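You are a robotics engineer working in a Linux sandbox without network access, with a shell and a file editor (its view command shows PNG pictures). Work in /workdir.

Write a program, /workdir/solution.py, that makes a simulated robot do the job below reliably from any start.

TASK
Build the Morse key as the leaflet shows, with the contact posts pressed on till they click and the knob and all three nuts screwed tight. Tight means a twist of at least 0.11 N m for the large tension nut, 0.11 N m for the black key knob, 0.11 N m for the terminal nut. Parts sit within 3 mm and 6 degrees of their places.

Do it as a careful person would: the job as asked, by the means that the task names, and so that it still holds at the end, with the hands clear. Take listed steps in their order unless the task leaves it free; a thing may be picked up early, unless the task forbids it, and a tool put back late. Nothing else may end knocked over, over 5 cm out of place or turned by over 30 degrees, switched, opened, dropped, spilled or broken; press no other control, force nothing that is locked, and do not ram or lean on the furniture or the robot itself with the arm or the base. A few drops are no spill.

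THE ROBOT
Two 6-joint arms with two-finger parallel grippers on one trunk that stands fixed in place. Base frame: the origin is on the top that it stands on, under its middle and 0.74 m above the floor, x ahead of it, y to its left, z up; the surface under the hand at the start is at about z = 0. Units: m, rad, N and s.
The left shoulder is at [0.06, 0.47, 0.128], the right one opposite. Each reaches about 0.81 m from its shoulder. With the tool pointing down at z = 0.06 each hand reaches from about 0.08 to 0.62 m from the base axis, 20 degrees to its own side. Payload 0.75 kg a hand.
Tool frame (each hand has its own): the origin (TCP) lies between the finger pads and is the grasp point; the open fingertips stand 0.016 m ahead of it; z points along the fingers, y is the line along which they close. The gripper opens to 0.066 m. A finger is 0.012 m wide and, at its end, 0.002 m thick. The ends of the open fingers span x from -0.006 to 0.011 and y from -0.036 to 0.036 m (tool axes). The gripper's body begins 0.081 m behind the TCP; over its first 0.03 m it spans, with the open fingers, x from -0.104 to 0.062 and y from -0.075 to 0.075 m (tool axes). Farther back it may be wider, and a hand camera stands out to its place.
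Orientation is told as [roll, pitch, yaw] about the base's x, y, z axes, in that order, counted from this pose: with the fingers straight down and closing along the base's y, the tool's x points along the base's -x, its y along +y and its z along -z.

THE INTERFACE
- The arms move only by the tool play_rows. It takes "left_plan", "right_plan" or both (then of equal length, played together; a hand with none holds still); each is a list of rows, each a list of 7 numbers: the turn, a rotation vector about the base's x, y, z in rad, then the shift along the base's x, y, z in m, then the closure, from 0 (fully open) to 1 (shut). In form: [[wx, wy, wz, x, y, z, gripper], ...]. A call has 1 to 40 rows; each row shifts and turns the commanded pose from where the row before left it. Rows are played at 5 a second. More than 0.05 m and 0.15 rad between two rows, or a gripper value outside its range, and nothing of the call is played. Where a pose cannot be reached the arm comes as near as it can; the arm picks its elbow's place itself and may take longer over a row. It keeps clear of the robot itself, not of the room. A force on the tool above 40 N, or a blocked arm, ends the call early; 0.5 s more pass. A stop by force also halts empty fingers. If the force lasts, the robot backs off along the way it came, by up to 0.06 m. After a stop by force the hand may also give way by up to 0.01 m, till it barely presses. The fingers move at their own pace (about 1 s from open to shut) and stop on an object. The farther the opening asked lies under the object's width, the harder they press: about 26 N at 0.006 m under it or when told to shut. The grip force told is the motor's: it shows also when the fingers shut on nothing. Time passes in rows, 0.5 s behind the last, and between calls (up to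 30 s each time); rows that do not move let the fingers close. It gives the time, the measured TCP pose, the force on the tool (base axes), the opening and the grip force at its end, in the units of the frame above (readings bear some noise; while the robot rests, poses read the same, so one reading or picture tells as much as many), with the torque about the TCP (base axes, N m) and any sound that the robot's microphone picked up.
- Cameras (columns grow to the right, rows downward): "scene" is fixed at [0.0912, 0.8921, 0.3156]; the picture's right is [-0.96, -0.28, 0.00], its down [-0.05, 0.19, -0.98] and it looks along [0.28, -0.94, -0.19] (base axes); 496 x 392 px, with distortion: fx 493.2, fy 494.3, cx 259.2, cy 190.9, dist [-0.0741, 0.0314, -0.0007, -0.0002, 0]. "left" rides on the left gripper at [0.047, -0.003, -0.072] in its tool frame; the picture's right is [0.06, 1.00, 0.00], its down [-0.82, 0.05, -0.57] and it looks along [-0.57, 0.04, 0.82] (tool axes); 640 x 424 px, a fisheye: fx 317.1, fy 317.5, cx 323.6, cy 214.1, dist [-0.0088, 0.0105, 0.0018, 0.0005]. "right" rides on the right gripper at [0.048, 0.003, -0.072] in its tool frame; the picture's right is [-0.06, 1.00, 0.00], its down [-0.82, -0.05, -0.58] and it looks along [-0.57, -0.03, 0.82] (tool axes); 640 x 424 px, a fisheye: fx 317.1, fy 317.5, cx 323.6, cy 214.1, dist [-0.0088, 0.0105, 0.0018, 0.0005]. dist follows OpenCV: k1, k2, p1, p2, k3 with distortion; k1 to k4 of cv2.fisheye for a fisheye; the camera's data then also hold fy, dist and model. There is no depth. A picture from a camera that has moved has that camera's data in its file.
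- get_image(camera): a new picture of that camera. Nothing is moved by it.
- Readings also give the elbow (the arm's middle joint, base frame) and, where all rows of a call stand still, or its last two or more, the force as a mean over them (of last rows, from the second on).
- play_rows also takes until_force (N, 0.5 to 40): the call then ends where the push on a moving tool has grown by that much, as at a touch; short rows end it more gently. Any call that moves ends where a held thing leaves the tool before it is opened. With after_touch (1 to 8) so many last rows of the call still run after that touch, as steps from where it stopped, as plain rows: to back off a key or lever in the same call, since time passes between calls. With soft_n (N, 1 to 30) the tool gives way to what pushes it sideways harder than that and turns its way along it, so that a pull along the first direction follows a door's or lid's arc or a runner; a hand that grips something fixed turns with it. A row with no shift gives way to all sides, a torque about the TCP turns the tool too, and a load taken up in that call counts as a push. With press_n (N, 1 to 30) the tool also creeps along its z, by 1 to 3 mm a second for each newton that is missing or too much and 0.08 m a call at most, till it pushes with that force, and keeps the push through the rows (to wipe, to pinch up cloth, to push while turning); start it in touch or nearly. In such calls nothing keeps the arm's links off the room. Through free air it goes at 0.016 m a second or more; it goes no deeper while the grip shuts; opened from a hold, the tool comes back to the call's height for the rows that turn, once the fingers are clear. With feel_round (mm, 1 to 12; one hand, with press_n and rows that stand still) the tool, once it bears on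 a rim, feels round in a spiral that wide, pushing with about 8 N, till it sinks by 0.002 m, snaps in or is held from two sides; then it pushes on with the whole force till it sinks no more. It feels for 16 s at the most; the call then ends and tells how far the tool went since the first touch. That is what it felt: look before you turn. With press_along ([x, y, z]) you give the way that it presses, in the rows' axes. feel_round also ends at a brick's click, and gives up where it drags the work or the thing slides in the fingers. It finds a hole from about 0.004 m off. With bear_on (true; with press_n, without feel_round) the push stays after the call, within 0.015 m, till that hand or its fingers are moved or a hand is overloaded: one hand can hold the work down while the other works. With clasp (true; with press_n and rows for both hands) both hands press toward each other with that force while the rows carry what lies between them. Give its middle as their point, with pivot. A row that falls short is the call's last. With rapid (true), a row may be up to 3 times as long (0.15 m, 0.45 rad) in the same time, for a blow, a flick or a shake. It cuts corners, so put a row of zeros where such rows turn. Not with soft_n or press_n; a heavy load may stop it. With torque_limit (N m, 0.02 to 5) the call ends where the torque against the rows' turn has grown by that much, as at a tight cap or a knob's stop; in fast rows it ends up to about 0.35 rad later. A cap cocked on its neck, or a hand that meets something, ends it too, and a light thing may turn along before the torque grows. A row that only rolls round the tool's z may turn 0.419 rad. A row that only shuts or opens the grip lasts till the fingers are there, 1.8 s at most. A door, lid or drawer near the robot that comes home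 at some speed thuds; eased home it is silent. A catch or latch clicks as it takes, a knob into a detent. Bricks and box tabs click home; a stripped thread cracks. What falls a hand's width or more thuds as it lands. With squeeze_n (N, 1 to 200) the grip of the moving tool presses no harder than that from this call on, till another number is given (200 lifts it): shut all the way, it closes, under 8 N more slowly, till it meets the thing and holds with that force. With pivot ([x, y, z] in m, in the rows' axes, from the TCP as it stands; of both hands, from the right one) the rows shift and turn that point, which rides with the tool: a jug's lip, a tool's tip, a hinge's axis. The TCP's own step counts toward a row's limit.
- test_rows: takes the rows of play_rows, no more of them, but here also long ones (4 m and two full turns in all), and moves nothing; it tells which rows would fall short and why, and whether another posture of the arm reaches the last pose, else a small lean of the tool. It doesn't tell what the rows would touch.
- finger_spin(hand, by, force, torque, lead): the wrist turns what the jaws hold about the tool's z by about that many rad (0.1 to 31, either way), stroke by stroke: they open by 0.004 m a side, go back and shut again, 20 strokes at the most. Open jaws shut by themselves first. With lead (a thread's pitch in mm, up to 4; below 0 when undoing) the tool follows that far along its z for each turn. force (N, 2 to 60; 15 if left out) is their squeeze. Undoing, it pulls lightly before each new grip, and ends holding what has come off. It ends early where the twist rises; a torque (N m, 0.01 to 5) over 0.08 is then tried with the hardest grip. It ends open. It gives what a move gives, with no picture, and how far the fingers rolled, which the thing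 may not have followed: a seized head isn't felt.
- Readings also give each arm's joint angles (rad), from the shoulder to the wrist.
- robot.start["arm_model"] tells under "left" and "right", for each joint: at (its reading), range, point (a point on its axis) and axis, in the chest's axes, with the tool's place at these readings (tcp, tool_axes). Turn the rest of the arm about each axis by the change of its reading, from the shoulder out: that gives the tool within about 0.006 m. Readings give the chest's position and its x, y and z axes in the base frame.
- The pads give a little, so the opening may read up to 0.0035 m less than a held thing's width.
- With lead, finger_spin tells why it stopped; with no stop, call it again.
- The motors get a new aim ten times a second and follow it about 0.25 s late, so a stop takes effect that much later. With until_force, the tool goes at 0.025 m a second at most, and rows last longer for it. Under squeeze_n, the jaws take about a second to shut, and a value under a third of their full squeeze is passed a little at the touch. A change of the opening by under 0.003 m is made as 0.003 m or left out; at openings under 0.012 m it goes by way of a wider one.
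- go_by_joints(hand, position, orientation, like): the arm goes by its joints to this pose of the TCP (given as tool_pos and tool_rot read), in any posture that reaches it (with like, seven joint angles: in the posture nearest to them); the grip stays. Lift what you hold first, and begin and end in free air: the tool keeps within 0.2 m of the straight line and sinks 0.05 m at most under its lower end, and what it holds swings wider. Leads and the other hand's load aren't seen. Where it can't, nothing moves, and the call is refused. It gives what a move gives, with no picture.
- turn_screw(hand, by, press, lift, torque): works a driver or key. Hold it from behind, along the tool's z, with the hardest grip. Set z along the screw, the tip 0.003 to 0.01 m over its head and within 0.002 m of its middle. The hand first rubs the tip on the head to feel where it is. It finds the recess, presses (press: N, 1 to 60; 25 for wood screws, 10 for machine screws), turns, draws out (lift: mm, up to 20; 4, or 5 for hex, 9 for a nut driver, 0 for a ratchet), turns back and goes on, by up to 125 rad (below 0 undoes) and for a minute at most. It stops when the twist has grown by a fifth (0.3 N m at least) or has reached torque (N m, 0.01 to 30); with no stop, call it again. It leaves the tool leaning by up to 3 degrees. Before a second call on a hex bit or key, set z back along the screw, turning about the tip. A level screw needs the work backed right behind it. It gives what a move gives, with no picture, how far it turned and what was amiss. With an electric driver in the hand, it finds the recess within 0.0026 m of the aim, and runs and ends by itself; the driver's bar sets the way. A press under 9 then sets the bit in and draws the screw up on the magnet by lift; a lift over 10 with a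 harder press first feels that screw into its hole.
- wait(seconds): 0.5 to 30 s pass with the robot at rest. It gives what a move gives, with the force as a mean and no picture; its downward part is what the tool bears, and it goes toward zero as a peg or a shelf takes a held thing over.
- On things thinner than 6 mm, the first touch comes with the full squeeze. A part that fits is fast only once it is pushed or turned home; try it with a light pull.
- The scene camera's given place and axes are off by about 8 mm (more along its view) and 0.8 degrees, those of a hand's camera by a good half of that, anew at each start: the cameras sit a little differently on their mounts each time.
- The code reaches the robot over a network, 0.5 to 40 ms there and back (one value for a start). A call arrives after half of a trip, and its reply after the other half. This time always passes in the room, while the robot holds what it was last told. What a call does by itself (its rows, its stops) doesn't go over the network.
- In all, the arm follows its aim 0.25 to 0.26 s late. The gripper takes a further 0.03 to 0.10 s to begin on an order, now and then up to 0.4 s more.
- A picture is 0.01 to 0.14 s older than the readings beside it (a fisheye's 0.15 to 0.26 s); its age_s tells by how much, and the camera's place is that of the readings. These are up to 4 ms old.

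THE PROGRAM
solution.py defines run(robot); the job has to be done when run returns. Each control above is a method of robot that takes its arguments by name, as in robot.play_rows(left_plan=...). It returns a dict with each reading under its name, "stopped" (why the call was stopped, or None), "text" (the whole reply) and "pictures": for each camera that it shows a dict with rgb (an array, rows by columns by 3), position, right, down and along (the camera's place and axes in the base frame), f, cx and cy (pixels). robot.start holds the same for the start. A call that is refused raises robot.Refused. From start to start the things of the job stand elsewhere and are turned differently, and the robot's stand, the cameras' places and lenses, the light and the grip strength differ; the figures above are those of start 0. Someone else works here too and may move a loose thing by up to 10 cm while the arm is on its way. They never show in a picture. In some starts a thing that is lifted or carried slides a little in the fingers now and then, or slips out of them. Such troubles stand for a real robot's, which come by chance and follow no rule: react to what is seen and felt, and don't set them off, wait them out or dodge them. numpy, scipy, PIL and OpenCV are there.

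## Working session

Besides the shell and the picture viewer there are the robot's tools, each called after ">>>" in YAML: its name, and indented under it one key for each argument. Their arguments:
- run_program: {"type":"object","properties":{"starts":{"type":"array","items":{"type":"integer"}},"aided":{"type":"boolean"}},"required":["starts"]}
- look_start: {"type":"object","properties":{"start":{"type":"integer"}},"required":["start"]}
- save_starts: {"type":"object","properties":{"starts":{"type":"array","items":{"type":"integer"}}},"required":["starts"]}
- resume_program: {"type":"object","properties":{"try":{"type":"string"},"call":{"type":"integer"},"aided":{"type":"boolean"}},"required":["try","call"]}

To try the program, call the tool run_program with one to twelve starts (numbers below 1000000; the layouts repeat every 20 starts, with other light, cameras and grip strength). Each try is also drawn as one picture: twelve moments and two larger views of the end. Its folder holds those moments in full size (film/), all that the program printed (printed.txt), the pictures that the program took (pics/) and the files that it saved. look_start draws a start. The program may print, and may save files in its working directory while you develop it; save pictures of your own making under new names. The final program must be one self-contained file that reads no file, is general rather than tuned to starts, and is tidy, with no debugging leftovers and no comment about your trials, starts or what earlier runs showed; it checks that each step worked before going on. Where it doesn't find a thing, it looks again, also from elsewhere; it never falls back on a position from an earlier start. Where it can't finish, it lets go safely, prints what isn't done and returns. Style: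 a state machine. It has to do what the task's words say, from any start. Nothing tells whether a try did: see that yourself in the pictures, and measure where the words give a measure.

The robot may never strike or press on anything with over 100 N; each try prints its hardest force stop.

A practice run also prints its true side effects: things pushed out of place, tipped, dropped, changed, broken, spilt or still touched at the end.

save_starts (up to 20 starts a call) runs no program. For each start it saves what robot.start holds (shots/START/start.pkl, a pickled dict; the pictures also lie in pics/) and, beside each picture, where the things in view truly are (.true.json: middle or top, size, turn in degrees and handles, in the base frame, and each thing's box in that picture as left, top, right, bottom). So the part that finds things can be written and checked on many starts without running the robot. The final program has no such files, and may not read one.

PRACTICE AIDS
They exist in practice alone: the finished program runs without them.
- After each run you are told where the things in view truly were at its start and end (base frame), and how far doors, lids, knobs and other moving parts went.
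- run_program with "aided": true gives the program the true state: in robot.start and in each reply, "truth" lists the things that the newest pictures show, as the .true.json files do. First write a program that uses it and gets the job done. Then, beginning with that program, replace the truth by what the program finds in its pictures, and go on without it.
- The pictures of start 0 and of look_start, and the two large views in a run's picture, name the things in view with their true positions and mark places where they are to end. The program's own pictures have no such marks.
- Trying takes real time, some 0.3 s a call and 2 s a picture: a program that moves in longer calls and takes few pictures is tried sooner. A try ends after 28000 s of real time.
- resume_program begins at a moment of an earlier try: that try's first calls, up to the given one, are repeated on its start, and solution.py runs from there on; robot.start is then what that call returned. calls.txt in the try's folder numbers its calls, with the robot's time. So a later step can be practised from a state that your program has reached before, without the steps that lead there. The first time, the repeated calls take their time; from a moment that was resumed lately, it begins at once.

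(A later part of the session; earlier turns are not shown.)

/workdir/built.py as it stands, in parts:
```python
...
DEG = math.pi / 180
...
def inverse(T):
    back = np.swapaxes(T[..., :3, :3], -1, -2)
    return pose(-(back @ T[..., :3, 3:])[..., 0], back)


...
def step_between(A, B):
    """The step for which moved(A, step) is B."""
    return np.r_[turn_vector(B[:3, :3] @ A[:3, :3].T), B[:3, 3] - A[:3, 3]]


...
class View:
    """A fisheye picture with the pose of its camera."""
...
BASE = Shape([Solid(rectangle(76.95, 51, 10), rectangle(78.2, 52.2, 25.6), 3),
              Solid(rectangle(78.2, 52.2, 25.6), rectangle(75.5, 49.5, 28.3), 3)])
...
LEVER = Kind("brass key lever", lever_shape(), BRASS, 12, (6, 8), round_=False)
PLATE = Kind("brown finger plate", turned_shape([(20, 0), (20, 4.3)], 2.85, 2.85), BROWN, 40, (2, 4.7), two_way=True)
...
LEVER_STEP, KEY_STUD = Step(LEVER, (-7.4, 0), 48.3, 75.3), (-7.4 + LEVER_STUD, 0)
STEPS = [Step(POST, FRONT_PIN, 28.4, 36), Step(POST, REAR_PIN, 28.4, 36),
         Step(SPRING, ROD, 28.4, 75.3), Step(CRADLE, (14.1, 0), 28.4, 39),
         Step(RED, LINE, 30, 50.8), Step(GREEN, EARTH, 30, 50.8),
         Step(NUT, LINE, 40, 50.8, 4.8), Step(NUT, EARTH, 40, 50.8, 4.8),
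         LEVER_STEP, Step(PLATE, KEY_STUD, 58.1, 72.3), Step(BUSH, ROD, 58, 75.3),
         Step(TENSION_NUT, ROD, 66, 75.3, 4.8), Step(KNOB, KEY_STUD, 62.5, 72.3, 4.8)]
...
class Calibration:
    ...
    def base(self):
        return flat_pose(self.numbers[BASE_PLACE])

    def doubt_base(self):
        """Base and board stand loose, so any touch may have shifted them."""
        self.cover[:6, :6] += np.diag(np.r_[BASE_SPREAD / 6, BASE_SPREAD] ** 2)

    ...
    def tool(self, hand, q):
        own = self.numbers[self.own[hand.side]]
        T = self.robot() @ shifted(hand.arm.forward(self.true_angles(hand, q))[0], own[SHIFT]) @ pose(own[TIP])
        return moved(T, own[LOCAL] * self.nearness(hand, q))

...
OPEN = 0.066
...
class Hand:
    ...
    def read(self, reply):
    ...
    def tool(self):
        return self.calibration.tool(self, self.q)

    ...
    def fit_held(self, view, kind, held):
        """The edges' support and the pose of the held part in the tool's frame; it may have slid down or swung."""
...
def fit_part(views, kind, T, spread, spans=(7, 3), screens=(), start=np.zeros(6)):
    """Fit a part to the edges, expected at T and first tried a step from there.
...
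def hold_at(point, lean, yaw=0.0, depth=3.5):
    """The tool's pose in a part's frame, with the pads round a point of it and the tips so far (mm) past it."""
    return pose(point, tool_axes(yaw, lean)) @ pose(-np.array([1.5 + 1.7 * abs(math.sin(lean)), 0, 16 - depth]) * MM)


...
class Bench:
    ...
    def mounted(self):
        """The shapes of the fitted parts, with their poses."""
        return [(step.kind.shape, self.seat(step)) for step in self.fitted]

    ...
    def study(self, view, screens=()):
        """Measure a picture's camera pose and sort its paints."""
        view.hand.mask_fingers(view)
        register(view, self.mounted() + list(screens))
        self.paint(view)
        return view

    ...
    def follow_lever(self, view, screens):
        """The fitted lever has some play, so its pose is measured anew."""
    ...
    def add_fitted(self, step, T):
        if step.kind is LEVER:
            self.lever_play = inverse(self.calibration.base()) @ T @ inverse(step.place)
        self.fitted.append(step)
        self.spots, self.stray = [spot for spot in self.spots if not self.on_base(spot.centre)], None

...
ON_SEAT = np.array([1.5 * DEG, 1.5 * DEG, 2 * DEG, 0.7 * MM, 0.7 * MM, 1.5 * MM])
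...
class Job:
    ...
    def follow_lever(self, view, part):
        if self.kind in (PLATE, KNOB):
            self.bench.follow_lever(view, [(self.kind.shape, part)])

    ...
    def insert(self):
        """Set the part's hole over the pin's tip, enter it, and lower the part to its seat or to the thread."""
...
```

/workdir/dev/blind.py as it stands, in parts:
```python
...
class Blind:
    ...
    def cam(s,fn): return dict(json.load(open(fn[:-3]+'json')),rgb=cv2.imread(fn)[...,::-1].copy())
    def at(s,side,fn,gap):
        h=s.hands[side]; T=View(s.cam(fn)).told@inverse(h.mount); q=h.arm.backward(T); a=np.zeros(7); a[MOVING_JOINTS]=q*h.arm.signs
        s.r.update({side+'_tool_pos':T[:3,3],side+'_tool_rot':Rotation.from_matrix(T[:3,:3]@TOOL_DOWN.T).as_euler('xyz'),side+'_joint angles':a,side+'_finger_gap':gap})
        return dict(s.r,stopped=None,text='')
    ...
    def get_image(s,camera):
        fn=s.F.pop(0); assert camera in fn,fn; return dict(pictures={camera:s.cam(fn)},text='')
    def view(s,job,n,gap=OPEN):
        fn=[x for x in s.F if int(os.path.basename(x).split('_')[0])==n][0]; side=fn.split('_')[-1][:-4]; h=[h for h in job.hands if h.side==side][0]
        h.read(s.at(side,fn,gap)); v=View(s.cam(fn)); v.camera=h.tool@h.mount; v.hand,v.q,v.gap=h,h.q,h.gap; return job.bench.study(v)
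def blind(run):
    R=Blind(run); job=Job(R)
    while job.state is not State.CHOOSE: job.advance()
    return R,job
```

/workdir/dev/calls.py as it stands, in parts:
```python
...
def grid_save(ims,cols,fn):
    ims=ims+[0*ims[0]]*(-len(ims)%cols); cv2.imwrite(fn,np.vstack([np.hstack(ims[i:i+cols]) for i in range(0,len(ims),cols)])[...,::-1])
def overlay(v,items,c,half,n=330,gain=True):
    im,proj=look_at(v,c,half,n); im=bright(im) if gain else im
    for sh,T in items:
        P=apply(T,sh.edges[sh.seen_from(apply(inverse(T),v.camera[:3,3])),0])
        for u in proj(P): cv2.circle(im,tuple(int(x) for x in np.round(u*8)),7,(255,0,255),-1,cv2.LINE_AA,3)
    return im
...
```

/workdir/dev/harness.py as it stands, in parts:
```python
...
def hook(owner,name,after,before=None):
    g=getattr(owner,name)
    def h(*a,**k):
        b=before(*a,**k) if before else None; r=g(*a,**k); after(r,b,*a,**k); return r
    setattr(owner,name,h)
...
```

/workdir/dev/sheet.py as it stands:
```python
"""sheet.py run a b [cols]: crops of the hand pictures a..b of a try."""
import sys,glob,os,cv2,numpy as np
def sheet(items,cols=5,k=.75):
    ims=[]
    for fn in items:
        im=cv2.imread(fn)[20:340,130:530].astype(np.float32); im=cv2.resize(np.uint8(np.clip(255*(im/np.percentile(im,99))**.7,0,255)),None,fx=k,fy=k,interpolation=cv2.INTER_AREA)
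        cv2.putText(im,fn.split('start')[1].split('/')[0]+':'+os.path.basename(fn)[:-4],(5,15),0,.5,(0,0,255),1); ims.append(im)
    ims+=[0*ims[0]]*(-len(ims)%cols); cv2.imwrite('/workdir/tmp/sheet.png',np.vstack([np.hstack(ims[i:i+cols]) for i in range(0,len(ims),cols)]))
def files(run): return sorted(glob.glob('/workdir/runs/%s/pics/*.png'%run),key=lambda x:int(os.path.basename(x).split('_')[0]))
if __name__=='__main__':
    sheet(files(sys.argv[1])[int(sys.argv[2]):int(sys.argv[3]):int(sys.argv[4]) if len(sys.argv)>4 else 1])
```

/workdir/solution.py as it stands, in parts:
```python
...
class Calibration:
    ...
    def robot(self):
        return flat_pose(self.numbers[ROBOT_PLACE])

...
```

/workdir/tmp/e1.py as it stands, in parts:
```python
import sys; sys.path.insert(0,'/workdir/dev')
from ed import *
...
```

```bash
cd /workdir; cat > tmp/s1.py <<'EOF'
import sys; sys.path.insert(0,'/workdir/dev')
from sheet import *
F=[x for x in files('030_start123') if 690<=int(os.path.basename(x).split('_')[0])<=753]
ims=[]
for fn in F:
    im=cv2.imread(fn).astype(np.float32); im=cv2.resize(np.uint8(np.clip(255*(im/np.percentile(im,99))**.7,0,255)),None,fx=.78,fy=.78,interpolation=cv2.INTER_AREA)
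    cv2.putText(im,os.path.basename(fn)[:-4],(5,15),0,.5,(0,0,255),1); ims.append(im)
cols=4; ims+=[0*ims[0]]*(-len(ims)%cols); cv2.imwrite('/workdir/tmp/sheet.png',np.vstack([np.hstack(ims[i:i+cols]) for i in range(0,len(ims),cols)]))
EOF
python tmp/s1.py; sed -n 640,700p runs/030_start123/calls.txt | tr '\n' ';'
```

```text
640 854.1 s play_rows;641 856.1 s play_rows;642 856.1 s get_image;643 858.6 s play_rows;644 858.6 s get_image;645 865.0 s play_rows;646 865.0 s get_image;647 870.0 s play_rows;648 870.0 s get_image;649 871.4 s play_rows;650 872.3 s play_rows;651 873.2 s play_rows;652 874.3 s play_rows;653 876.7 s play_rows;654 876.7 s get_image;655 877.9 s play_rows;656 878.8 s play_rows;657 879.5 s play_rows;658 879.5 s get_image;659 880.5 s play_rows;660 881.4 s play_rows;661 882.3 s play_rows;662 883.2 s play_rows;663 884.8 s play_rows;664 889.9 s play_rows;665 890.8 s play_rows;666 891.7 s play_rows;667 893.2 s play_rows;668 896.6 s play_rows;669 896.6 s get_image;670 899.3 s play_rows;671 899.3 s get_image;672 905.6 s play_rows;673 905.6 s get_image;674 910.3 s play_rows;675 910.3 s get_image;676 911.7 s play_rows;677 912.6 s play_rows;678 913.5 s play_rows;679 914.6 s play_rows;680 915.7 s play_rows;681 919.1 s play_rows;682 919.1 s get_image;683 920.5 s play_rows;684 921.4 s play_rows;685 922.1 s play_rows;686 922.1 s get_image;687 923.1 s play_rows;688 924.0 s play_rows;689 925.6 s play_rows;690 926.9 s play_rows;691 927.6 s play_rows;692 928.3 s play_rows;693 929.2 s play_rows;694 930.1 s play_rows;695 931.5 s play_rows;696 933.4 s play_rows;697 933.4 s get_image;698 938.1 s play_rows;699 938.1 s get_image;700 943.8 s play_rows;
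```

View /workdir/tmp/sheet.png

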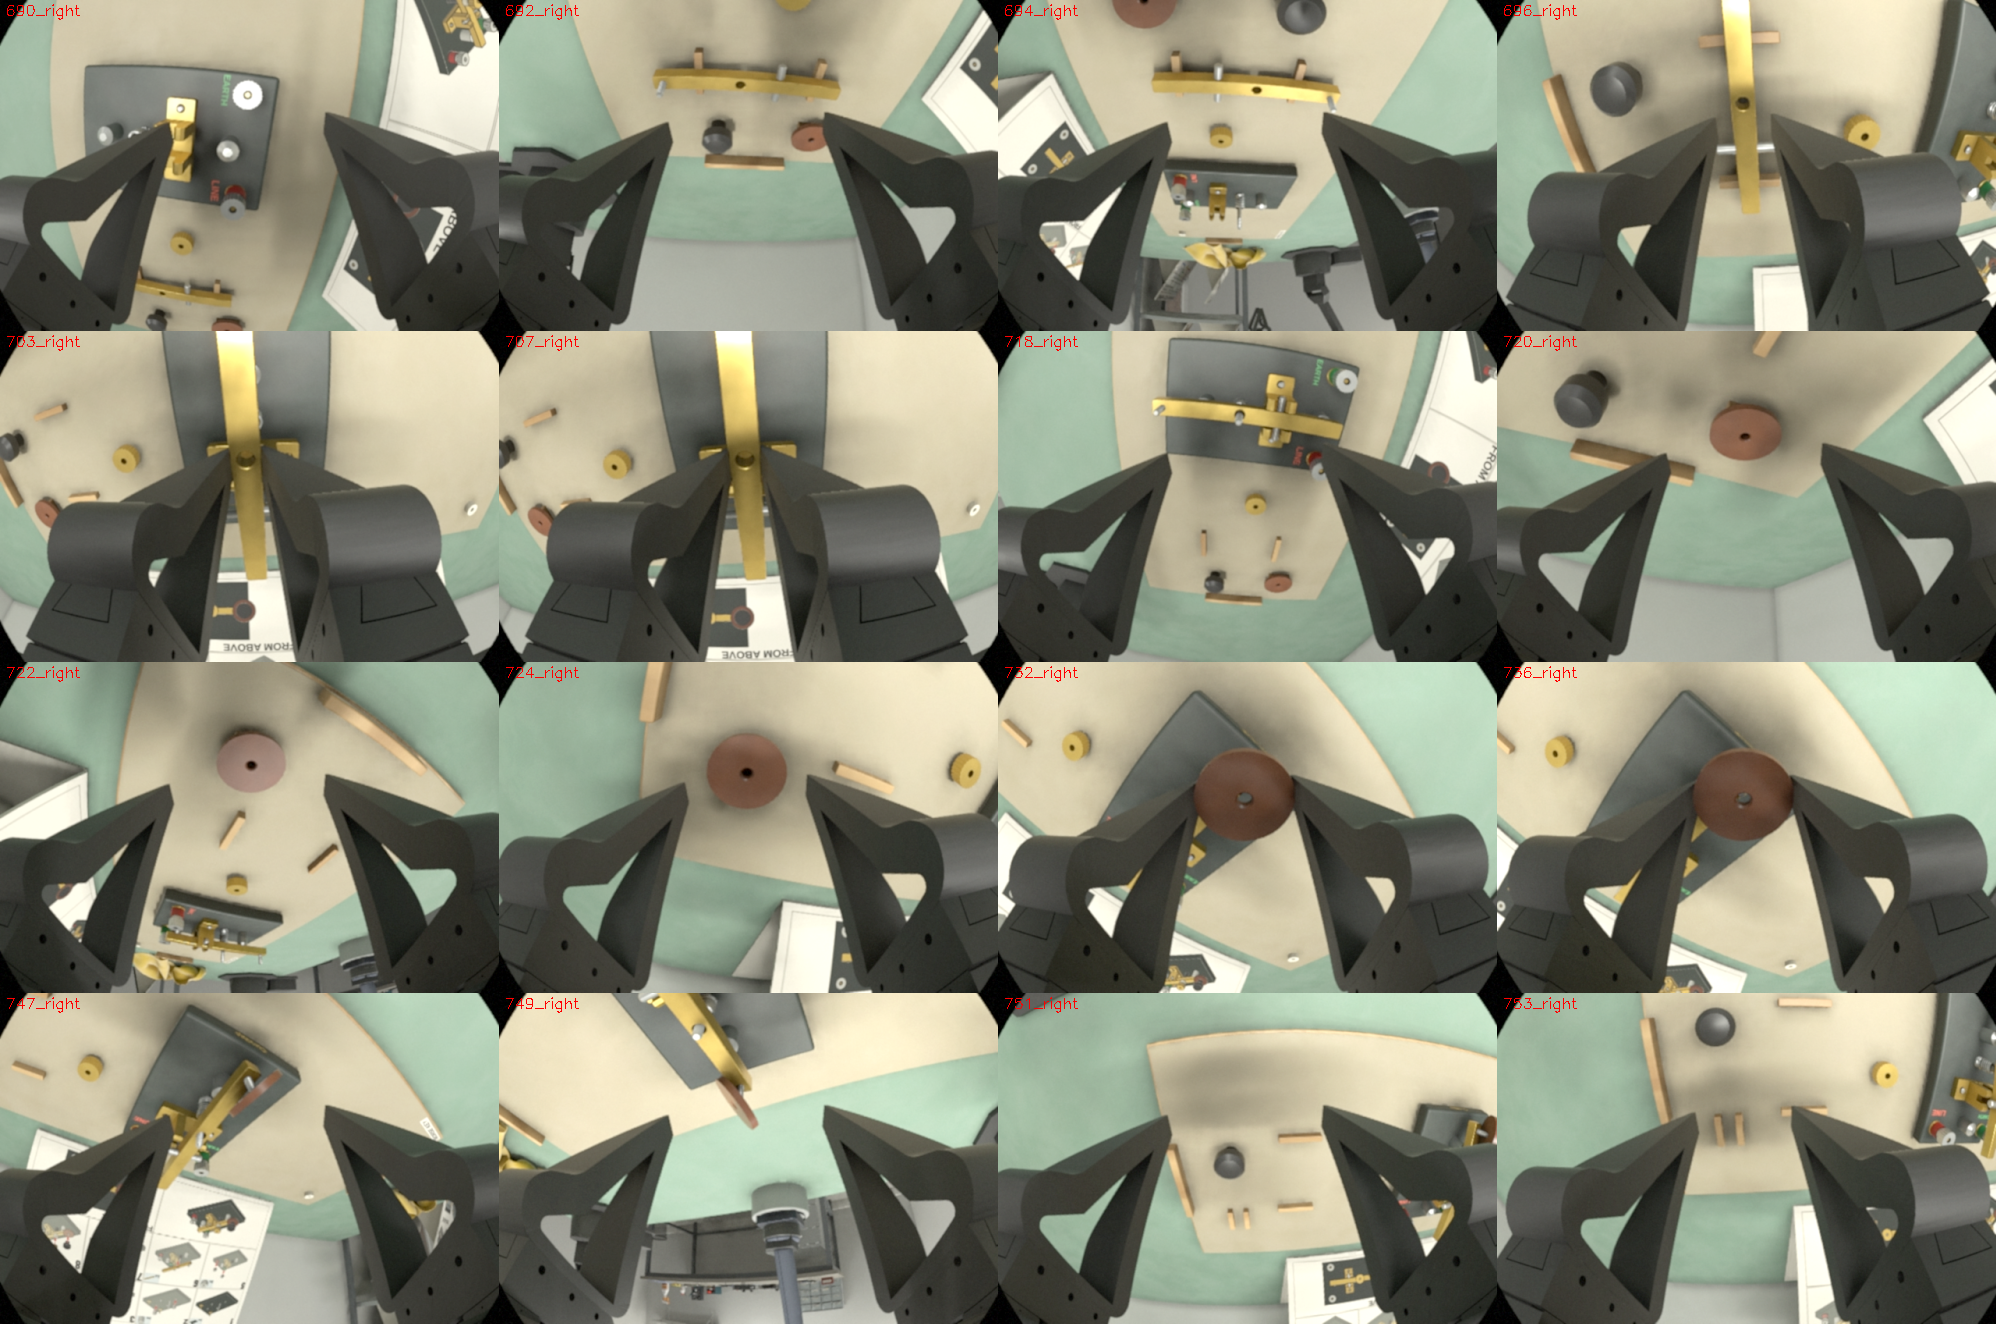

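>>> save_starts:
  starts: [123]

```text
shots/123: start.pkl, pics/000_scene.true.json, pics/000_right.true.json, pics/000_left.true.json
```

```bash
cd /workdir; cat src/j_plan.py src/i_room.py; cat dev/harness.py; cat dev/stub.py
```

```text
# --------------------------------------------------------------------------
# Planning: how to take a part, and whether it can go straight to its place
# --------------------------------------------------------------------------

FIT, STAND, LAY = range(3)
ONE_MORE_PASS = 7.0
ROOMY, WIDE, NARROW = 0.016, 0.011, 0.007


def spins(count, axis=2):
    return pose(R=about(axis, np.arange(count) * 2 * math.pi / count))


def hold_at(point, lean, yaw=0.0, depth=3.5):
    """The tool's pose in a part's frame, with the pads round a point of it and the tips so far (mm) past it."""
    return pose(point, tool_axes(yaw, lean)) @ pose(-np.array([1.5 + 1.7 * abs(math.sin(lean)), 0, 16 - depth]) * MM)


def holds(kind):
    """All ways to hold a part, with their leans, widths and costs; a short, stiff one may also be taken by its ends."""
    found = []
    along = [(x * MM, yaw) for x in (-3, -8, 2, -14, 7) for yaw in (0, math.pi)] if kind is LEVER else [(0, 0)]
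    for lean in np.r_[np.arange(-180, 180, 6), -3, 3] * DEG:
        for (x, yaw), (rank, height) in itertools.product(along, enumerate(kind.heights)):
            for depth, extra in [(3.5, 0), (1.5, 2)][:1 + int(abs(math.sin(lean)) > 0.5)]:
                cost = 0.6 * rank + extra + (x / 0.01) ** 2 + min(1, (lean / (12 * DEG)) ** 2)
                found.append((hold_at((x, 0, height), lean, yaw, depth), lean, kind.width, cost))
    if kind in (POST, RED, GREEN, NUT, BUSH, TENSION_NUT):
        for yaw, (depth, extra) in itertools.product((-math.pi / 2, math.pi / 2), [(3.5, 4), (2, 6)]):
            hold = pose(kind.middle, about(1, -math.pi / 2)) @ hold_at(0 * X, 0, yaw, depth)
            found.append((hold, math.pi / 2, kind.height, extra))
    return [np.array(column) for column in zip(*found)]


def same_poses(kind, T):
    """The poses that put a part's shape just where T does."""
    if not kind.round:
        return T @ spins(1 if kind is LEVER else 2)
    if abs(T[2, 2]) < 0.99:
        T = T @ pose(R=about(2, math.atan2(T[2, 1], T[2, 0])))
    poses = T @ spins(36)
    return np.concatenate([poses, poses @ kind.end_for_end]) if kind.two_way else poses


Move = collections.namedtuple("Move", "cost hand part hold width gap goal purpose")
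NO_MOVE = Move(np.inf, *[None] * 7)


class Planner:
    """Chooses one pass for a part: onto its seat, or to a free spot, standing or lying, to be taken again."""

    def __init__(self, hands, terrain, kind, seat, rise):
        self.hands, self.terrain, self.kind, self.rise = hands, terrain, kind, rise
        self.holds, self.leans, self.widths, self.hold_costs = holds(kind)
        self.seat_turns, self.choices = same_poses(kind, np.eye(4))[:36], None
        self.seats = seat @ self.seat_turns
        upright, barred = np.abs(self.leans) <= kind.most_lean + 1e-6, np.full(len(self.seats), np.inf)
        self.seat_costs = {hand: np.array([self.seat_cost(hand, hold) if fit else barred
                                           for hold, fit in zip(self.holds, upright)]) for hand in hands}

    def cost(self, hand, tools, opening, bias=0.0, most=400):
        """What speaks against each tool pose; only the most promising are tried for room."""
        cost = np.where(tools[..., 2, 2] < -0.5, bias + np.square(tools[..., 2, 1] / 0.25), np.inf)
        hopeful = np.isfinite(cost) & (np.abs(tools[..., 2, 1]) < 0.63)
        cost[~hopeful] = np.inf
        cost[hopeful] += hand.strain(tools[hopeful])
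        flat = cost.reshape(-1)
        order = np.argsort(flat)[:np.isfinite(flat).sum()]
        flat[order[most:]] = np.inf
        for some in np.array_split(order[:most], 1 + min(most, len(order)) // 400):
            flat[some] += self.terrain.crowding(tools.reshape(-1, 4, 4)[some], *hand_points(opening))
        return cost

    def seat_cost(self, hand, hold):
        tools = self.seats @ hold
        over_pin = shifted(tools, Z * (self.rise + 0.004))
        return self.cost(hand, tools, self.kind.width + NARROW, hand.strain(over_pin) / 2)

    def free_spots(self, turns, near):
        """Poses of the part, turned in these ways, on bare stretches of the board; those far from near cost more."""
        places = grid(np.arange(-112, 113, 28), np.arange(-270, 271, 30), 0)
        lowest = (self.kind.shape.corners @ turns[:, 2, :3].T).min(0)
        resting = Z * (BOARD_TOP - lowest)[:, None] - turns[:, :3, :3] @ self.kind.middle * (1, 1, 0)
        poses = shifted(turns, places[:, None] + resting).reshape(-1, 4, 4)
        points = self.kind.points[::3] @ np.swapaxes(poses[:, :3, :3], 1, 2) + poses[:, None, :3, 3]
        bare = (self.terrain.padded[3][self.terrain.cells(points)] < BOARD_TOP + (MARGINS[3][1] + 0.1) * MM).all(1)
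        poses = poses[bare & (np.abs(points[..., :2]) < BOARD_HALF - 0.012).all((1, 2))]
        return poses, 4 * (np.linalg.norm(poses[:, :2, 3] - near[:2], axis=1) + np.linalg.norm(poses[:, :2, 3], axis=1))

    def onward_cost(self, poses, leans, hand_costs):
        """The cost of taking the part again from each of these poses with one of these leans."""
        again = np.array([hold_at(Z * self.kind.heights[0], lean, yaw) for lean, yaw in leans])
        return np.min([self.cost(hand, poses[:, None] @ again, self.kind.width + WIDE, extra, 4000).min(1)
                       for hand, extra in hand_costs.items()], 0)

    def goals(self, near):
        """For standing and for lying: the poses to choose from, and what is still to come from each."""
        kind = self.kind
        fitting = {hand: (costs.min(1) + self.hold_costs).min() for hand, costs in self.seat_costs.items()}
        poses, costs = self.free_spots(spins(1 if kind.round else 12), near)
        upright = [(0, k * math.pi / 4) for k in range(0, 8, 1 if kind.round else 4)]
        costs += ONE_MORE_PASS + self.onward_cost(poses, upright, fitting)
        if kind.round:
            poses, costs = (poses[:, None] @ spins(18)).reshape(-1, 4, 4), np.repeat(costs, 18)
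        goals = {STAND: (poses, costs)}
        if kind not in (LEVER, PLATE):
            poses, costs = self.free_spots(spins(12) @ pose(R=about(1, math.pi / 2)), near)
            standing = {hand: min(cost, min(fitting.values()) + 2) for hand, cost in fitting.items()}
            costs += 2 * ONE_MORE_PASS + 2 + self.onward_cost(poses, [(-38 * DEG, math.pi), (52 * DEG, 0)], standing)
            goals[LAY] = (np.concatenate([poses, poses @ spins(2)[1]]), np.tile(costs, 2))
        return goals

    def fitting(self, move, seat_costs):
        """The move that takes the part, so gripped, to its seat; its goal counts from the seat."""
        return move._replace(cost=move.cost + seat_costs.min(), goal=self.seat_turns[seat_costs.argmin()], purpose=FIT)

    def putting_down(self, move, best):
        """A move that takes the part, so gripped, to a free spot, if it is better than the best so far."""
        self.choices = self.choices or self.goals(move.part[:3, 3])
        for purpose, (poses, onward) in self.choices.items():
            for drop, extra in ((0.5 * MM, 0), (2.5 * MM, 1.5)):
                bias = np.where(move.cost + extra + onward < best.cost, move.cost + extra + onward, np.inf)
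                costs = self.cost(move.hand, shifted(poses @ move.hold, Z * drop), move.width + NARROW, bias, 150)
                if len(costs) and costs.min() < best.cost:
                    goal = shifted(poses[costs.argmin()], Z * drop)
                    best = move._replace(cost=costs.min(), goal=goal, purpose=purpose)
        return best

    def plan(self, T, whim):
        """The best pass for the part at pose T; whim(count) stirs the costs after passes that failed."""
        parts = same_poses(self.kind, T)
        takes, gaps = [], [(WIDE, 0), (NARROW, 1)]
        for hand, width, (gap, extra) in itertools.product(self.hands, np.unique(self.widths), gaps):
            some = np.flatnonzero(self.widths == width)
            bias = self.hold_costs[some] + extra + whim(len(some))
            costs = self.cost(hand, parts[:, None] @ self.holds[some], width + gap, bias, 4000)
            takes += [(Move(cost.min(), hand, parts[cost.argmin()], self.holds[k], width, gap, None, None), k)
                      for k, cost in zip(some, costs.T) if np.isfinite(cost.min())]
        takes.sort(key=lambda take: take[0].cost)
        direct = [self.fitting(move, self.seat_costs[move.hand][k]) for move, k in takes]
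        best = min([NO_MOVE] + direct, key=lambda move: move.cost)
        least, tried = min(costs.min() for costs in self.seat_costs.values()) + ONE_MORE_PASS, set()
        for move, k in takes:
            if move.cost + least < best.cost and (move.hand, k) not in tried:
                tried.add((move.hand, k))
                best = self.putting_down(move, best)
        return best

    def plan_on(self, move, may_fit):
        """The best way on for a part that is in the hand already."""
        move = move._replace(cost=0.0)
        may_fit = may_fit and angle_between(move.hold[:3, 2], -Z) < self.kind.most_lean + 5 * DEG
        return self.putting_down(move, self.fitting(move, self.seat_cost(move.hand, move.hold)) if may_fit else NO_MOVE)


def between_fingers(kind, held):
    """A part's pose in the tool's frame once the shut fingers have centred it and squared it up."""
    grip = apply(inverse(held), PADS) * ((0, 0, 1) if kind.round else (1, 0, 1))
    if not kind.round:
        facing = held[:3, 1] * np.sign(held[1, 1])
    elif abs(held[1, 2]) > 0.7:
        grip, facing = kind.middle, held[:3, 2] * np.sign(held[1, 2])
    else:
        facing = unit(Y - held[:3, 2] * held[1, 2])
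    return pose(apply(held, grip) * (1, 0, 1), turn_onto(facing, Y) @ held[:3, :3]) @ pose(-grip)


def upright_tool(hand, point, roll):
    """A pose at a point with the last joint at roll, as nearly upright as the arm's reach allows."""
    outward = unit((point - apply(hand.calibration.robot(), hand.arm.shoulder)) * (1, 1, 0))
    for lean in np.arange(12) * DEG:
        T = pose(point, tool_axes(math.atan2(outward[1], outward[0]), lean))
        q = hand.angles(T @ pose(-PADS))
        if hand.calibration.true_angles(hand, q)[2] > 0.58:
            break
    return T @ pose(R=about(2, roll - q[5]))


def outlook(hands, terrain, centre, wish, distance, in_use):
    """A hand, and a pose from which its camera sees a point as nearly as may be from the wished direction."""
    turns = np.array([about(2, yaw) @ about(0, side * DEG) @ tool_axes(0, lean * DEG)
                      for yaw in np.arange(18) * math.pi / 9
                      for side in (0, -20, 20) for lean in (-30, -15, 0, 12, 24, 36)])
    tools = pose(centre, turns) @ pose(-Z * distance)
    options = []
    for hand in hands:
        eye = hand.mount[:3, 3] - Z * distance
        sight = Z * distance + np.outer(np.linspace(0.3, 0.9, 12), eye)
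        points, margins = hand_points(OPEN)
        cost = (hand.strain(tools) + 6 * (1 - turns @ unit(eye) @ unit(wish)) + np.square(turns[:, 2, 1] / 0.5)
                + terrain.crowding(tools, np.vstack([points, sight]), np.full(len(points) + len(sight), 2))
                + 0.08 * np.abs(hand.calibration.rough_angles(hand, tools) - hand.q).sum(1))
        options.append((cost.min() + 0.7 * (hand is not in_use), hand, tools[cost.argmin()]))
    return min(options, key=lambda option: option[0])[1:]
# --------------------------------------------------------------------------
# Room for the hand: the heights of things, and ways over them
# --------------------------------------------------------------------------

# What to keep clear sideways and upward (mm). Each point of the hand needs one margin and would like the next.
MARGINS = [(1, 0.8), (3, 1.8), (6, 4), (12, 9)]


def grid(xs, ys, zs):
    return np.stack(np.meshgrid(xs, ys, zs), -1).reshape(-1, 3) * MM


def finger_points():
    rows = []
    for back in (0, 3, 7, 12, 18, 25, 33, 42, 52, 62, 72):
        share = back / 72
        xs = np.linspace(-1.8 - 25.5 * share, 8.3 + 15 * share, 3 if back < 10 else 4)
        rows.append(grid(xs, (7 * share, 1.15 + 29.5 * share), 16 - back))
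    return np.vstack(rows + [grid((17, 27), (7, 18, 29), (-39, -49))])


FINGER_POINTS = finger_points()
BODY_POINTS = np.vstack([grid((-32, -2, 28), np.linspace(-75, 75, 9), (-76, -110)),
                         grid((45, 67), (-16, 0, 16), (-70, -95)),
                         grid(np.linspace(-110, -50, 5), (-24, -8, 8, 24), -100),
                         grid(-110, (-24, 0, 24), (-125, -150)),
                         grid((-45, 45), (-45, 0, 45), (-150, -200, -250))])


def hand_points(gap):
    """Points on the hand, and the margin that each needs."""
    side = FINGER_POINTS + Y * gap / 2
    points = np.vstack([side, side * (1, -1, 1), BODY_POINTS])
    return points, np.digitize(-points[:, 2], (-0.006, 0.019))


class Terrain:
    """The heights of things over the table, a millimetre to a cell."""

    CORNER, SIZE = np.array([-0.47, -0.55]), np.array([810, 1100])

    def __init__(self, things, beneath=None):
        self.heights = np.zeros(self.SIZE, np.float32) if beneath is None else beneath.heights.copy()
        for shape, T in things:
            for solid in shape.solids:
                self._add(solid, T)
        self.padded = np.array([np.float16(cv2.dilate(self.heights, np.ones((2 * side + 1,) * 2, np.uint8)) + up * MM)
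                                for side, up in MARGINS])

    def _add(self, solid, T):
        cells = np.array(self.cells(apply(T, solid.corners)))
        (i0, j0), (i1, j1) = cells.min(1), cells.max(1) + 1
        x, y = (np.ogrid[i0:i1, j0:j1][k] * MM + self.CORNER[k] + MM / 2 for k in (0, 1))
        top, bottom = np.inf, -np.inf
        for normal, spot in zip(solid.normals @ T[:3, :3].T, apply(T, solid.spots)):
            slope = normal[2] if abs(normal[2]) > 1e-6 else 1e-6
            level = (normal @ spot - normal[0] * x - normal[1] * y) / slope
            top, bottom = (np.minimum(top, level), bottom) if slope > 0 else (top, np.maximum(bottom, level))
        self.heights[i0:i1, j0:j1] = np.maximum(self.heights[i0:i1, j0:j1], np.where(top >= bottom, top, 0))

    def cells(self, points):
        return tuple(((points[..., k] - self.CORNER[k]) / MM).astype(int).clip(0, self.SIZE[k] - 1) for k in (0, 1))

    def under(self, points):
        return self.heights[self.cells(points)].astype(float)

    def depths(self, poses, points, margins):
        """How deep each point reaches into its margin, for each pose."""
        world = points @ np.swapaxes(poses[:, :3, :3], 1, 2) + poses[:, None, :3, 3]
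        return self.padded[(margins,) + self.cells(world)] - world[..., 2]

    def crowding(self, poses, points, margins):
        """A cost for each pose: small where wished margins are missing, large where needed ones are."""
        needed, wished = self.depths(poses, points, margins).max(1), self.depths(poses, points, margins + 1)
        lacking = sum(np.clip(wished[:, margins == k].max(1) / (2 * MM), 0, 1) for k in set(margins))
        return lacking + (needed > 0) * (15 + needed / MM)

    def unrest(self, kind, T):
        """A penalty for a part that floats or sinks in."""
        points = apply(T, kind.points)
        under = np.array([self.under(points + 1.5 * MM * way) for way in (X, -X, Y, -Y)])
        floating, sunk = (points[:, 2] - under.max(0)).min(), (under.min(0) - points[:, 2]).max()
        return np.clip(25 * (max(floating, sunk) - MM), 0, 0.2)


def travel(hand, goal, terrain, load=np.zeros((0, 3))):
    """Move to a pose by the shortest of a few ways that keeps hand and load clear; tells whether it arrived."""
    def angles(T, height):
        return np.clip(hand.angles(shifted(T, Z * max(0, height - T[2, 3]))), LOWEST_ANGLES - 0.1, HIGHEST_ANGLES + 0.1)

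    points = np.vstack([hand_points(max(hand.gap, OPEN * (1 - hand.closure)))[0], load])
    best = (np.inf, None)
    for height in (0, 0.06, 0.085, 0.11, 0.135, 0.17, 0.21):
        risen = angles(hand.tool, height) if height > hand.tool[2, 3] else hand.q
        stops = [hand.q, risen, angles(goal, height), angles(goal, 0)]
        path, cost = [], 0.0
        for a, b in zip(stops, stops[1:]):
            if norm(b - a) < 1e-6:
                continue
            fine = np.linspace(a, b, int(np.abs(b - a)[:5].sum() / 0.04 + abs(b - a)[5] / 0.2) + 3)
            poses = np.array([hand.calibration.tool(hand, q) for q in fine])
            steps = np.array([step_between(A, B) for A, B in zip(poses, poses[1:])])
            rows = np.r_[0, (np.linalg.norm(steps.reshape(-1, 2, 3), axis=2) / (0.13, 0.036)).max(1).cumsum()]
            evenly = np.linspace(0, rows[-1], math.ceil(rows[-1]) + 1)[1:]
            path += [a + (b - a) * share for share in np.interp(evenly, rows, np.linspace(0, 1, len(rows)))]
            depths = [terrain.depths(poses, points, np.full(len(points), k)).max(1)[1:] > 0 for k in (1, 3)]
            cost += (1 + 2000 * depths[0] + 60 * depths[1]) @ np.diff(rows)
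        best = min(best, (cost, path), key=lambda option: option[0])
        if cost < 1.01 * len(path):
            break
    path = best[1]
    if path:
        before = path[-2] if len(path) > 1 else hand.q
        hand.drive(path[:-1] + [0.3 * before + 0.7 * path[-1], path[-1]], rest=2)
    return norm(hand.tool[:3, 3] - goal[:3, 3]) < 0.02
"""Runs the real state machine with a trace, a call log and checkpoints."""
import sys,os,re,time,pickle,traceback,shutil,glob
os.environ.setdefault('OPENBLAS_NUM_THREADS','1')
import lib
from lib import *
cv2.setNumThreads(1)
U=np.r_[[1/DEG]*3,[1000]*3]
def f(x,n=1): return '['+' '.join('%.*f'%(n,v) for v in np.ravel(x))+']'
def short(k): return {'large tension nut':'tnut','red collar':'red','green collar':'green'}.get(k.name,k.name.split()[-1])
def lie(k,T): return '%s t%.0f d%.0f'%(f(apply(T,Z*k.height/2)*1e3),angle_between(T[:3,2],Z)/DEG,math.degrees(math.atan2(*(T[1::-1,2] if k.round else T[1::-1,0]))))
def describe(m):
    if m.hand is None: return 'NONE'
    G=m.part@m.hold; D=m.goal@m.hold; ln=lambda T:math.degrees(math.atan2(-T[2,0],-T[2,2]))
    return '%s%s %.1f(%d,%d>%d%s)'%(m.hand.side[0].upper(),['fit','stand','lay'][m.purpose],m.cost,math.degrees(math.asin(G[2,1])),ln(G),ln(D),('n' if m.gap==NARROW else '')+('E' if abs(m.hold[2,1])>.7 else ''))+('' if m.purpose==FIT else '@%d,%d'%tuple(m.goal[:2,3]*1e3))
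KINDS=[POST,SPRING,CRADLE,RED,GREEN,NUT,LEVER,PLATE,BUSH,KNOB,TENSION_NUT]
CONST={k:v for k,v in vars(lib).items() if isinstance(v,(Kind,Shape))}; CONST.update({'step%d'%k:s for k,s in enumerate(STEPS)})
class Saver(pickle.Pickler):
    def persistent_id(s,o):
        if isinstance(o,Terrain): return 'terrain'
        if isinstance(o,Tap): return 'robot'
        if isinstance(o,(Kind,Shape,Step)): return next((k for k,v in CONST.items() if v is o),None)
class OldMove:
    def __new__(c,*a): return Move(*(a if len(a)==8 else a[:4]+(None,)+a[4:]))
class Loader(pickle.Unpickler):
    def find_class(s,m,n): return OldMove if n=='Move' else super().find_class(m,n)
def restore(fn,robot=None):
    class L(Loader):
        def persistent_load(s,k): return robot if k=='robot' else CONST.get(k)
    job,extra=L(open(fn,'rb')).load(); job.bench.furnish(); reorder(extra['order']); return job,extra
ALL=list(STEPS)
def reorder(order): STEPS[:]=[ALL[k] for k in (order or [])+[k for k in range(13) if k not in (order or [])]]
class Tap:
    def __init__(s,robot):
        s._r=robot; s.start=robot.start; s.Refused=robot.Refused; s.count=0; s.file=open('log.pkl','wb'); s.out=open('trace.txt','w'); s.clock=0; s.kit=None; s.truth=[]; s.job=None
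        s._add('start',{},robot.start,0)
    def say(s,*a): print(*a,file=s.out,flush=True)
    def _add(s,name,kw,r,dt):
        q=dict(r,pictures={c:{a:b for a,b in p.items() if a!='rgb'} for c,p in r['pictures'].items()})
        pickle.dump(dict(name=name,kw=kw,r=q,dt=dt,n=s.count),s.file); s.file.flush(); s.clock=r.get('clock',s.clock); s.last=r
        for t in r.get('truth',[]):
            if 'board' in t['name'] and s.kit is None: s.kit=np.array([*t['centre'][:2],0])
        if r['pictures']: s.truth=r.get('truth',[])
        odd=[l for l in r['text'].split('\n') if l and not re.match(r'(clock|left_|right_|chest|left joints|right joints|taken|stops so far|head pan)',l)]
        if odd and name!='start': s.say('   !!%d'%s.count,' | '.join(odd)[:300])
    def true(s,k,p):
        c=[t for t in s.truth if t['name']==k.name]
        if not c or s.kit is None: return 'true ?'
        t=min(c,key=lambda t:norm(np.array(t['centre'])-s.kit-p)); return 'true %s t%d y%d'%(f((np.array(t['centre'])-s.kit)*1e3,0),t['tilt'],t['yaw'])
    def __getattr__(s,name):
        g=getattr(s._r,name)
        def call(**kw):
            t=time.time(); s.count+=1; r=g(**kw); s._add(name,kw,r,time.time()-t); return r
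        return call
def hook(owner,name,after,before=None):
    g=getattr(owner,name)
    def h(*a,**k):
        b=before(*a,**k) if before else None; r=g(*a,**k); after(r,b,*a,**k); return r
    setattr(owner,name,h)
def instrument(R):
    say=R.say
    def reg(r,b,v,*a):
        if R.job.state not in(State.SURVEY,) or not r: say('   #%d reg'%R.count,r,f(step_between(b[0],v.camera)*U),'base',f(v.hand.calibration.numbers[3:6]*(1e3,1e3,1/DEG)))
    hook(lib,'register',reg,lambda v,*a:(v.hand.calibration.tool(v.hand,v.q)@v.hand.mount,))
    hook(lib,'confirm',lambda r,b,v,k,T:say('   confirm %.2f'%r[0],lie(k,r[1]),'by',f((r[1]-T)[:3,3]*1e3),R.true(k,T[:3,3])))
    hook(Hand,'fit_held',lambda r,b,h,v,k,T:say('   held %.2f'%r[0],f(step_between(T@pose(k.middle),r[1]@pose(k.middle))*U),'gap %.1f'%(h.gap*1e3),lie(k,h.tool@r[1]),R.true(k,h.tool[:3,3])))
    hook(Hand,'settle',lambda r,b,h,G,p,**k:say('   settle',R.count-b,f(step_between(G@pose(p),h.tool@pose(p))*U)),lambda *a,**k:R.count)
    hook(Hand,'lower',lambda r,b,h,G,*a,**k:say('   lower',R.count-b,f(step_between(G,h.tool)*U),'F',R.last.get(h.side+'_ft_force'),'click' if h.clicked else ''),lambda *a,**k:R.count)
    hook(Hand,'grip',lambda r,b,h,g:g==0 and say('   grip %.1f'%(h.gap*1e3),R.last[h.side+'_grasp_force']))
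    def rolled(r,b,h,by):
        if h.closure==1: say('   roll %.2f tw %.2f gap %.1f'%(by,h.twist,h.gap*1e3),f((h.tool[:3,3]-b)*1e3),'at %.2f lag %.0f'%((R.job.turned+by)/6.283,h.slack[5]*1e3))
    hook(Hand,'roll',rolled,lambda h,by:h.tool[:3,3])
    for nm in ('push','stir'): hook(Hand,nm,lambda r,b,h,s,nm=nm:say('    '+nm,s,f((h.tool[:3,3]-b)*1e3),'F',R.last.get(h.side+'_ft_force')),lambda h,*s:h.tool[:3,3])
    hook(Hand,'dip',lambda r,b,h,G,*a,**k:say('   dip',R.count-b,f(step_between(G,h.tool)*U),'F',R.last.get(h.side+'_ft_force')),lambda *a,**k:R.count)
    hook(Planner,'plan',lambda r,*a:say('   plan',describe(r))); hook(Planner,'plan_on',lambda r,*a:say('   plan_on',describe(r)))
    hook(lib,'travel',lambda r,b,h,G,*a:r or say('   travel short',h.side,f(step_between(G,h.tool)*U)))
    def fits(s): return ' '.join('%s %.2f'%(short(k),v[0]) for k,v in sorted(s.fits.items(),key=lambda kv:-kv[1][0]))
    hook(Bench,'review',lambda r,b,B,s,*a:say('   review',r,fits(s),*([lie(s.kind,s.pose),R.true(s.kind,s.centre)] if r else [])))
    hook(Bench,'take_stock',lambda r,b,B,*a:say('   stock',len(B.clutter),'; '.join('%s %.2f %s'%(short(s.kind),s.fits[s.kind][0],f(s.centre[:2]*1e3,0)) for s in B.spots)))
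    def fitted(r,b,V,k,T,spread,*a):
        if spread is ON_THREAD: say('   fit %s %.2f'%(short(k),r[2]),f(step_between(T,r[0])*U),R.true(k,T[:3,3]))
    hook(Job,'sight',lambda r,b,j,a:say('   sight %.2f'%r[0],f(step_between(j.on_pin(),r[1])*U),lie(j.kind,r[1]),R.true(j.kind,r[1][:3,3])))
    hook(Bench,'follow_lever',lambda r,b,B,*a:say('   lever',f(step_between(LEVER_STEP.place,B.lever_play@LEVER_STEP.place)*U),R.true(LEVER,0*Z)))
    hook(lib,'fit_part',fitted)
    def oops(j,e):
        say('   !!EXC',traceback.format_exc()[-900:]); print('EXC',repr(e))
        if isinstance(e,(NameError,)): open('/workdir/tmp/halt','w')
    hook(Job,'mishap',lambda *a:None,oops)
def main(robot,order=None,stop=99,minutes=110,resume=None,until=None):
    R=Tap(robot); t0=time.time(); os.makedirs('ck',exist_ok=True); shutil.copytree('/workdir/src','src',dirs_exist_ok=True)
    if resume:
        job,extra=restore(resume,R); R.kit,R.count,order=extra['kit'],extra['count'],extra['order']
    reorder(order)
    if not resume: job=Job(R)
    R.job=job; instrument(R); why='end'
    try:
        while job.state is not State.END:
            if job.done>=stop or time.time()-t0>60*minutes or os.path.exists('/workdir/tmp/halt') or (until and until(job)): why='halt'; break
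            if not job.overviews: Saver(open('ck/%04d_%s.pkl'%(R.count,job.state.name),'wb')).dump((job,dict(kit=R.kit,count=R.count,order=order)))
            if job.state is not State.CHOOSE: R.say('%s %s call %d sim %.0f real %.0f cpu %.0f'%(job.state.name,short(job.kind) if job.done<13 else '',R.count,R.clock,time.time()-t0,time.process_time()))
            n=job.setbacks; job.advance()
            if job.setbacks>n: R.say('   SETBACK',job.trouble)
    except Exception as e:
        why=traceback.format_exc()[-900:]
        if isinstance(e,(NameError,)): open('/workdir/tmp/halt','w')
    import resource
    line='%s done %d %s sim %.0f real %.0f cpu %.0f mem %d'%(why,job.done,job.state.name,R.clock,time.time()-t0,time.process_time(),resource.getrusage(0).ru_maxrss/1024); R.say(line); print(line)
def number(): return int(os.getcwd().split('start')[-1])
def checkpoint(robot,run):
    """the checkpoint of this run at the moment that is resumed"""
    rows=[l.split() for l in open('/workdir/runs/%s/calls.txt'%run)]; ns=[int(r[0]) for r in rows if abs(float(r[1])-robot.start['clock'])<0.06]
    fs=[x for x in sorted(glob.glob('/workdir/runs/%s/ck/*.pkl'%run),key=os.path.getmtime) if int(os.path.basename(x)[:4]) in ns]
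    return fs[-1]
import sys; sys.path.insert(0,'/workdir/dev')
from harness import *
def run(robot): main(robot)
```

```bash
cd /workdir; cat > tmp/b8.py <<'EOF'
import sys; sys.path.insert(0,'/workdir/dev')
from blind import *
R,job=blind('030_start123'); B=job.bench; C=job.calibration
B.fitted=STEPS[:8]
for n in (510,512,515,517,526,551,563,578,593,607,624,641,665,680,690,692,694,696):
    C.doubt_base(); v=R.view(job,n,0.033 if 551<=n<=680 else 0.023 if n==696 else OPEN)
print('base',f(C.numbers[3:6]*(1e3,1e3,1/DEG)))
C.doubt_base(); v=R.view(job,718); print('base',f(C.numbers[3:6]*(1e3,1e3,1/DEG)))
seat=B.seat(LEVER_STEP); T,_,s=fit_part([v],LEVER,seat,ON_SEAT,(7,3),B.mounted()); print('lever',s,f(step_between(seat,T)*U))
B.add_fitted(LEVER_STEP,T); ims=[overlay(v,[(LEVER.shape,T)],T[:3,3],.085,480)]
stud=lambda: f(B.seat(STEPS[9])[:3,3]*1e3)
print('stud',stud())
for n in (720,722): R.view(job,n)
v=R.view(job,724,.051)
hook(lib,'fit_part',lambda r,b,V,k,T,*a:print('    fit',k.name,'%.2f'%r[2],f(step_between(T,r[0])*U)))
h=job.hands[1]; held=inverse(hold_at((0,0,.002),0))
for n in (732,736):
    fn=[x for x in R.F if int(os.path.basename(x).split('_')[0])==n][0]
    h.read(R.at('right',fn,.0385)); v=View(R.cam(fn)); v.camera=h.tool@h.mount; v.hand,v.q,v.gap=h,h.q,h.gap
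    s,held=h.fit_held(v,PLATE,held); print(n,'held',s,f(held[:3,3]*1e3),f(held[:3,2],2))
    B.study(v,[(PLATE.shape,h.tool@held)]); print('base',f(C.numbers[3:6]*(1e3,1e3,1/DEG)),'plate',f((h.tool@held)[:3,3]*1e3),'stud',stud())
    B.follow_lever(v,[(PLATE.shape,h.tool@held)]); print('stud',stud(),'q',f(h.q,2))
    ims.append(overlay(v,[(LEVER.shape,B.seat(LEVER_STEP)),(PLATE.shape,h.tool@held),(BASE,C.base())],(h.tool@held)[:3,3],.06,480))
    ims.append(overlay(v,[],(h.tool@held)[:3,3],.012,480))
grid_save(ims,3,'tmp/rev.png')
EOF
python tmp/b8.py
```

```text
base [0.2 -2.8 -0.9]
base [-0.9 -2.4 -1.3]
lever 0.6375313291238309 [-0.3 0.1 -0.3 -0.8 0.1 -0.6]
stud [-71.3 -0.4 57.7]
732 held 0.6943862057907484 [1.5 -0.2 13.2] [0.01 0.03 -1.00]
base [-0.8 -1.9 -1.4] plate [-71.2 -1.5 85.3] stud [-71.2 0.3 57.7]
    fit brass key lever 0.34 [-0.0 0.0 -0.6 0.0 0.2 0.0]
    fit brass key lever 0.34 [-0.0 0.0 -0.6 0.0 0.2 0.0]
    fit brass key lever 0.34 [-0.0 0.0 -0.6 0.0 0.2 0.0]
stud [-71.2 0.3 57.7] q [1.04 0.45 1.38 -0.06 1.36 0.14]
736 held 0.6957954128232052 [1.6 -0.2 13.0] [0.00 0.03 -1.00]
base [-0.7 -1.9 -1.4] plate [-71.0 0.7 74.5] stud [-71.1 0.3 57.7]
    fit brass key lever 0.46 [-0.0 0.0 -0.7 0.0 0.2 0.0]
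    fit brass key lever 0.46 [-0.0 0.0 -0.7 0.0 0.2 0.0]
    fit brass key lever 0.46 [-0.0 0.0 -0.7 0.0 0.2 0.0]
stud [-70.4 0.8 58.1] q [1.02 0.47 1.39 -0.02 1.34 0.12]
```

View /workdir/tmp/rev.png

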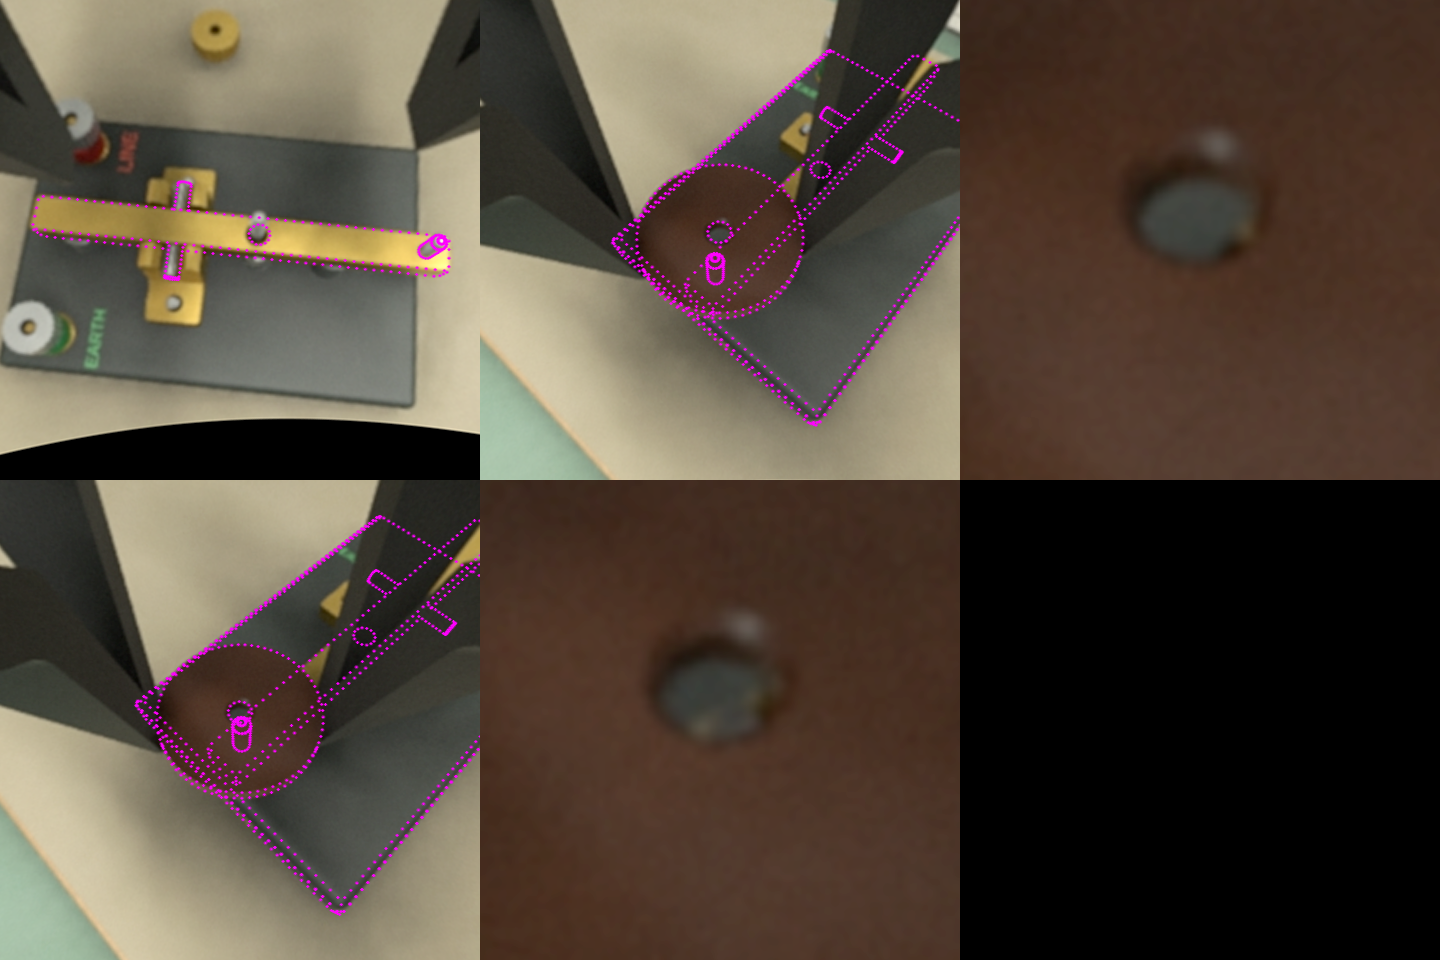

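```bash
cd /workdir; cat > tmp/probe.py <<'EOF'
def run(robot):
    s = robot.start
    for k in ("clock", "right_tool_pos", "right_tool_rot", "right_ft_force", "right_finger_gap", "right_grasp_force"):
        print(k, s.get(k))
    for cam in ("right", "scene"):
        r = robot.get_image(camera=cam)
        for t in r.get("truth", []):
            if t["name"] in ("brass key lever", "brown finger plate"):
                print(cam, {k: t[k] for k in t if k in ("name", "centre", "tilt", "yaw", "foot_top_z")})
EOF
cp tmp/probe.py solution.py
```

```text
(no output)
```

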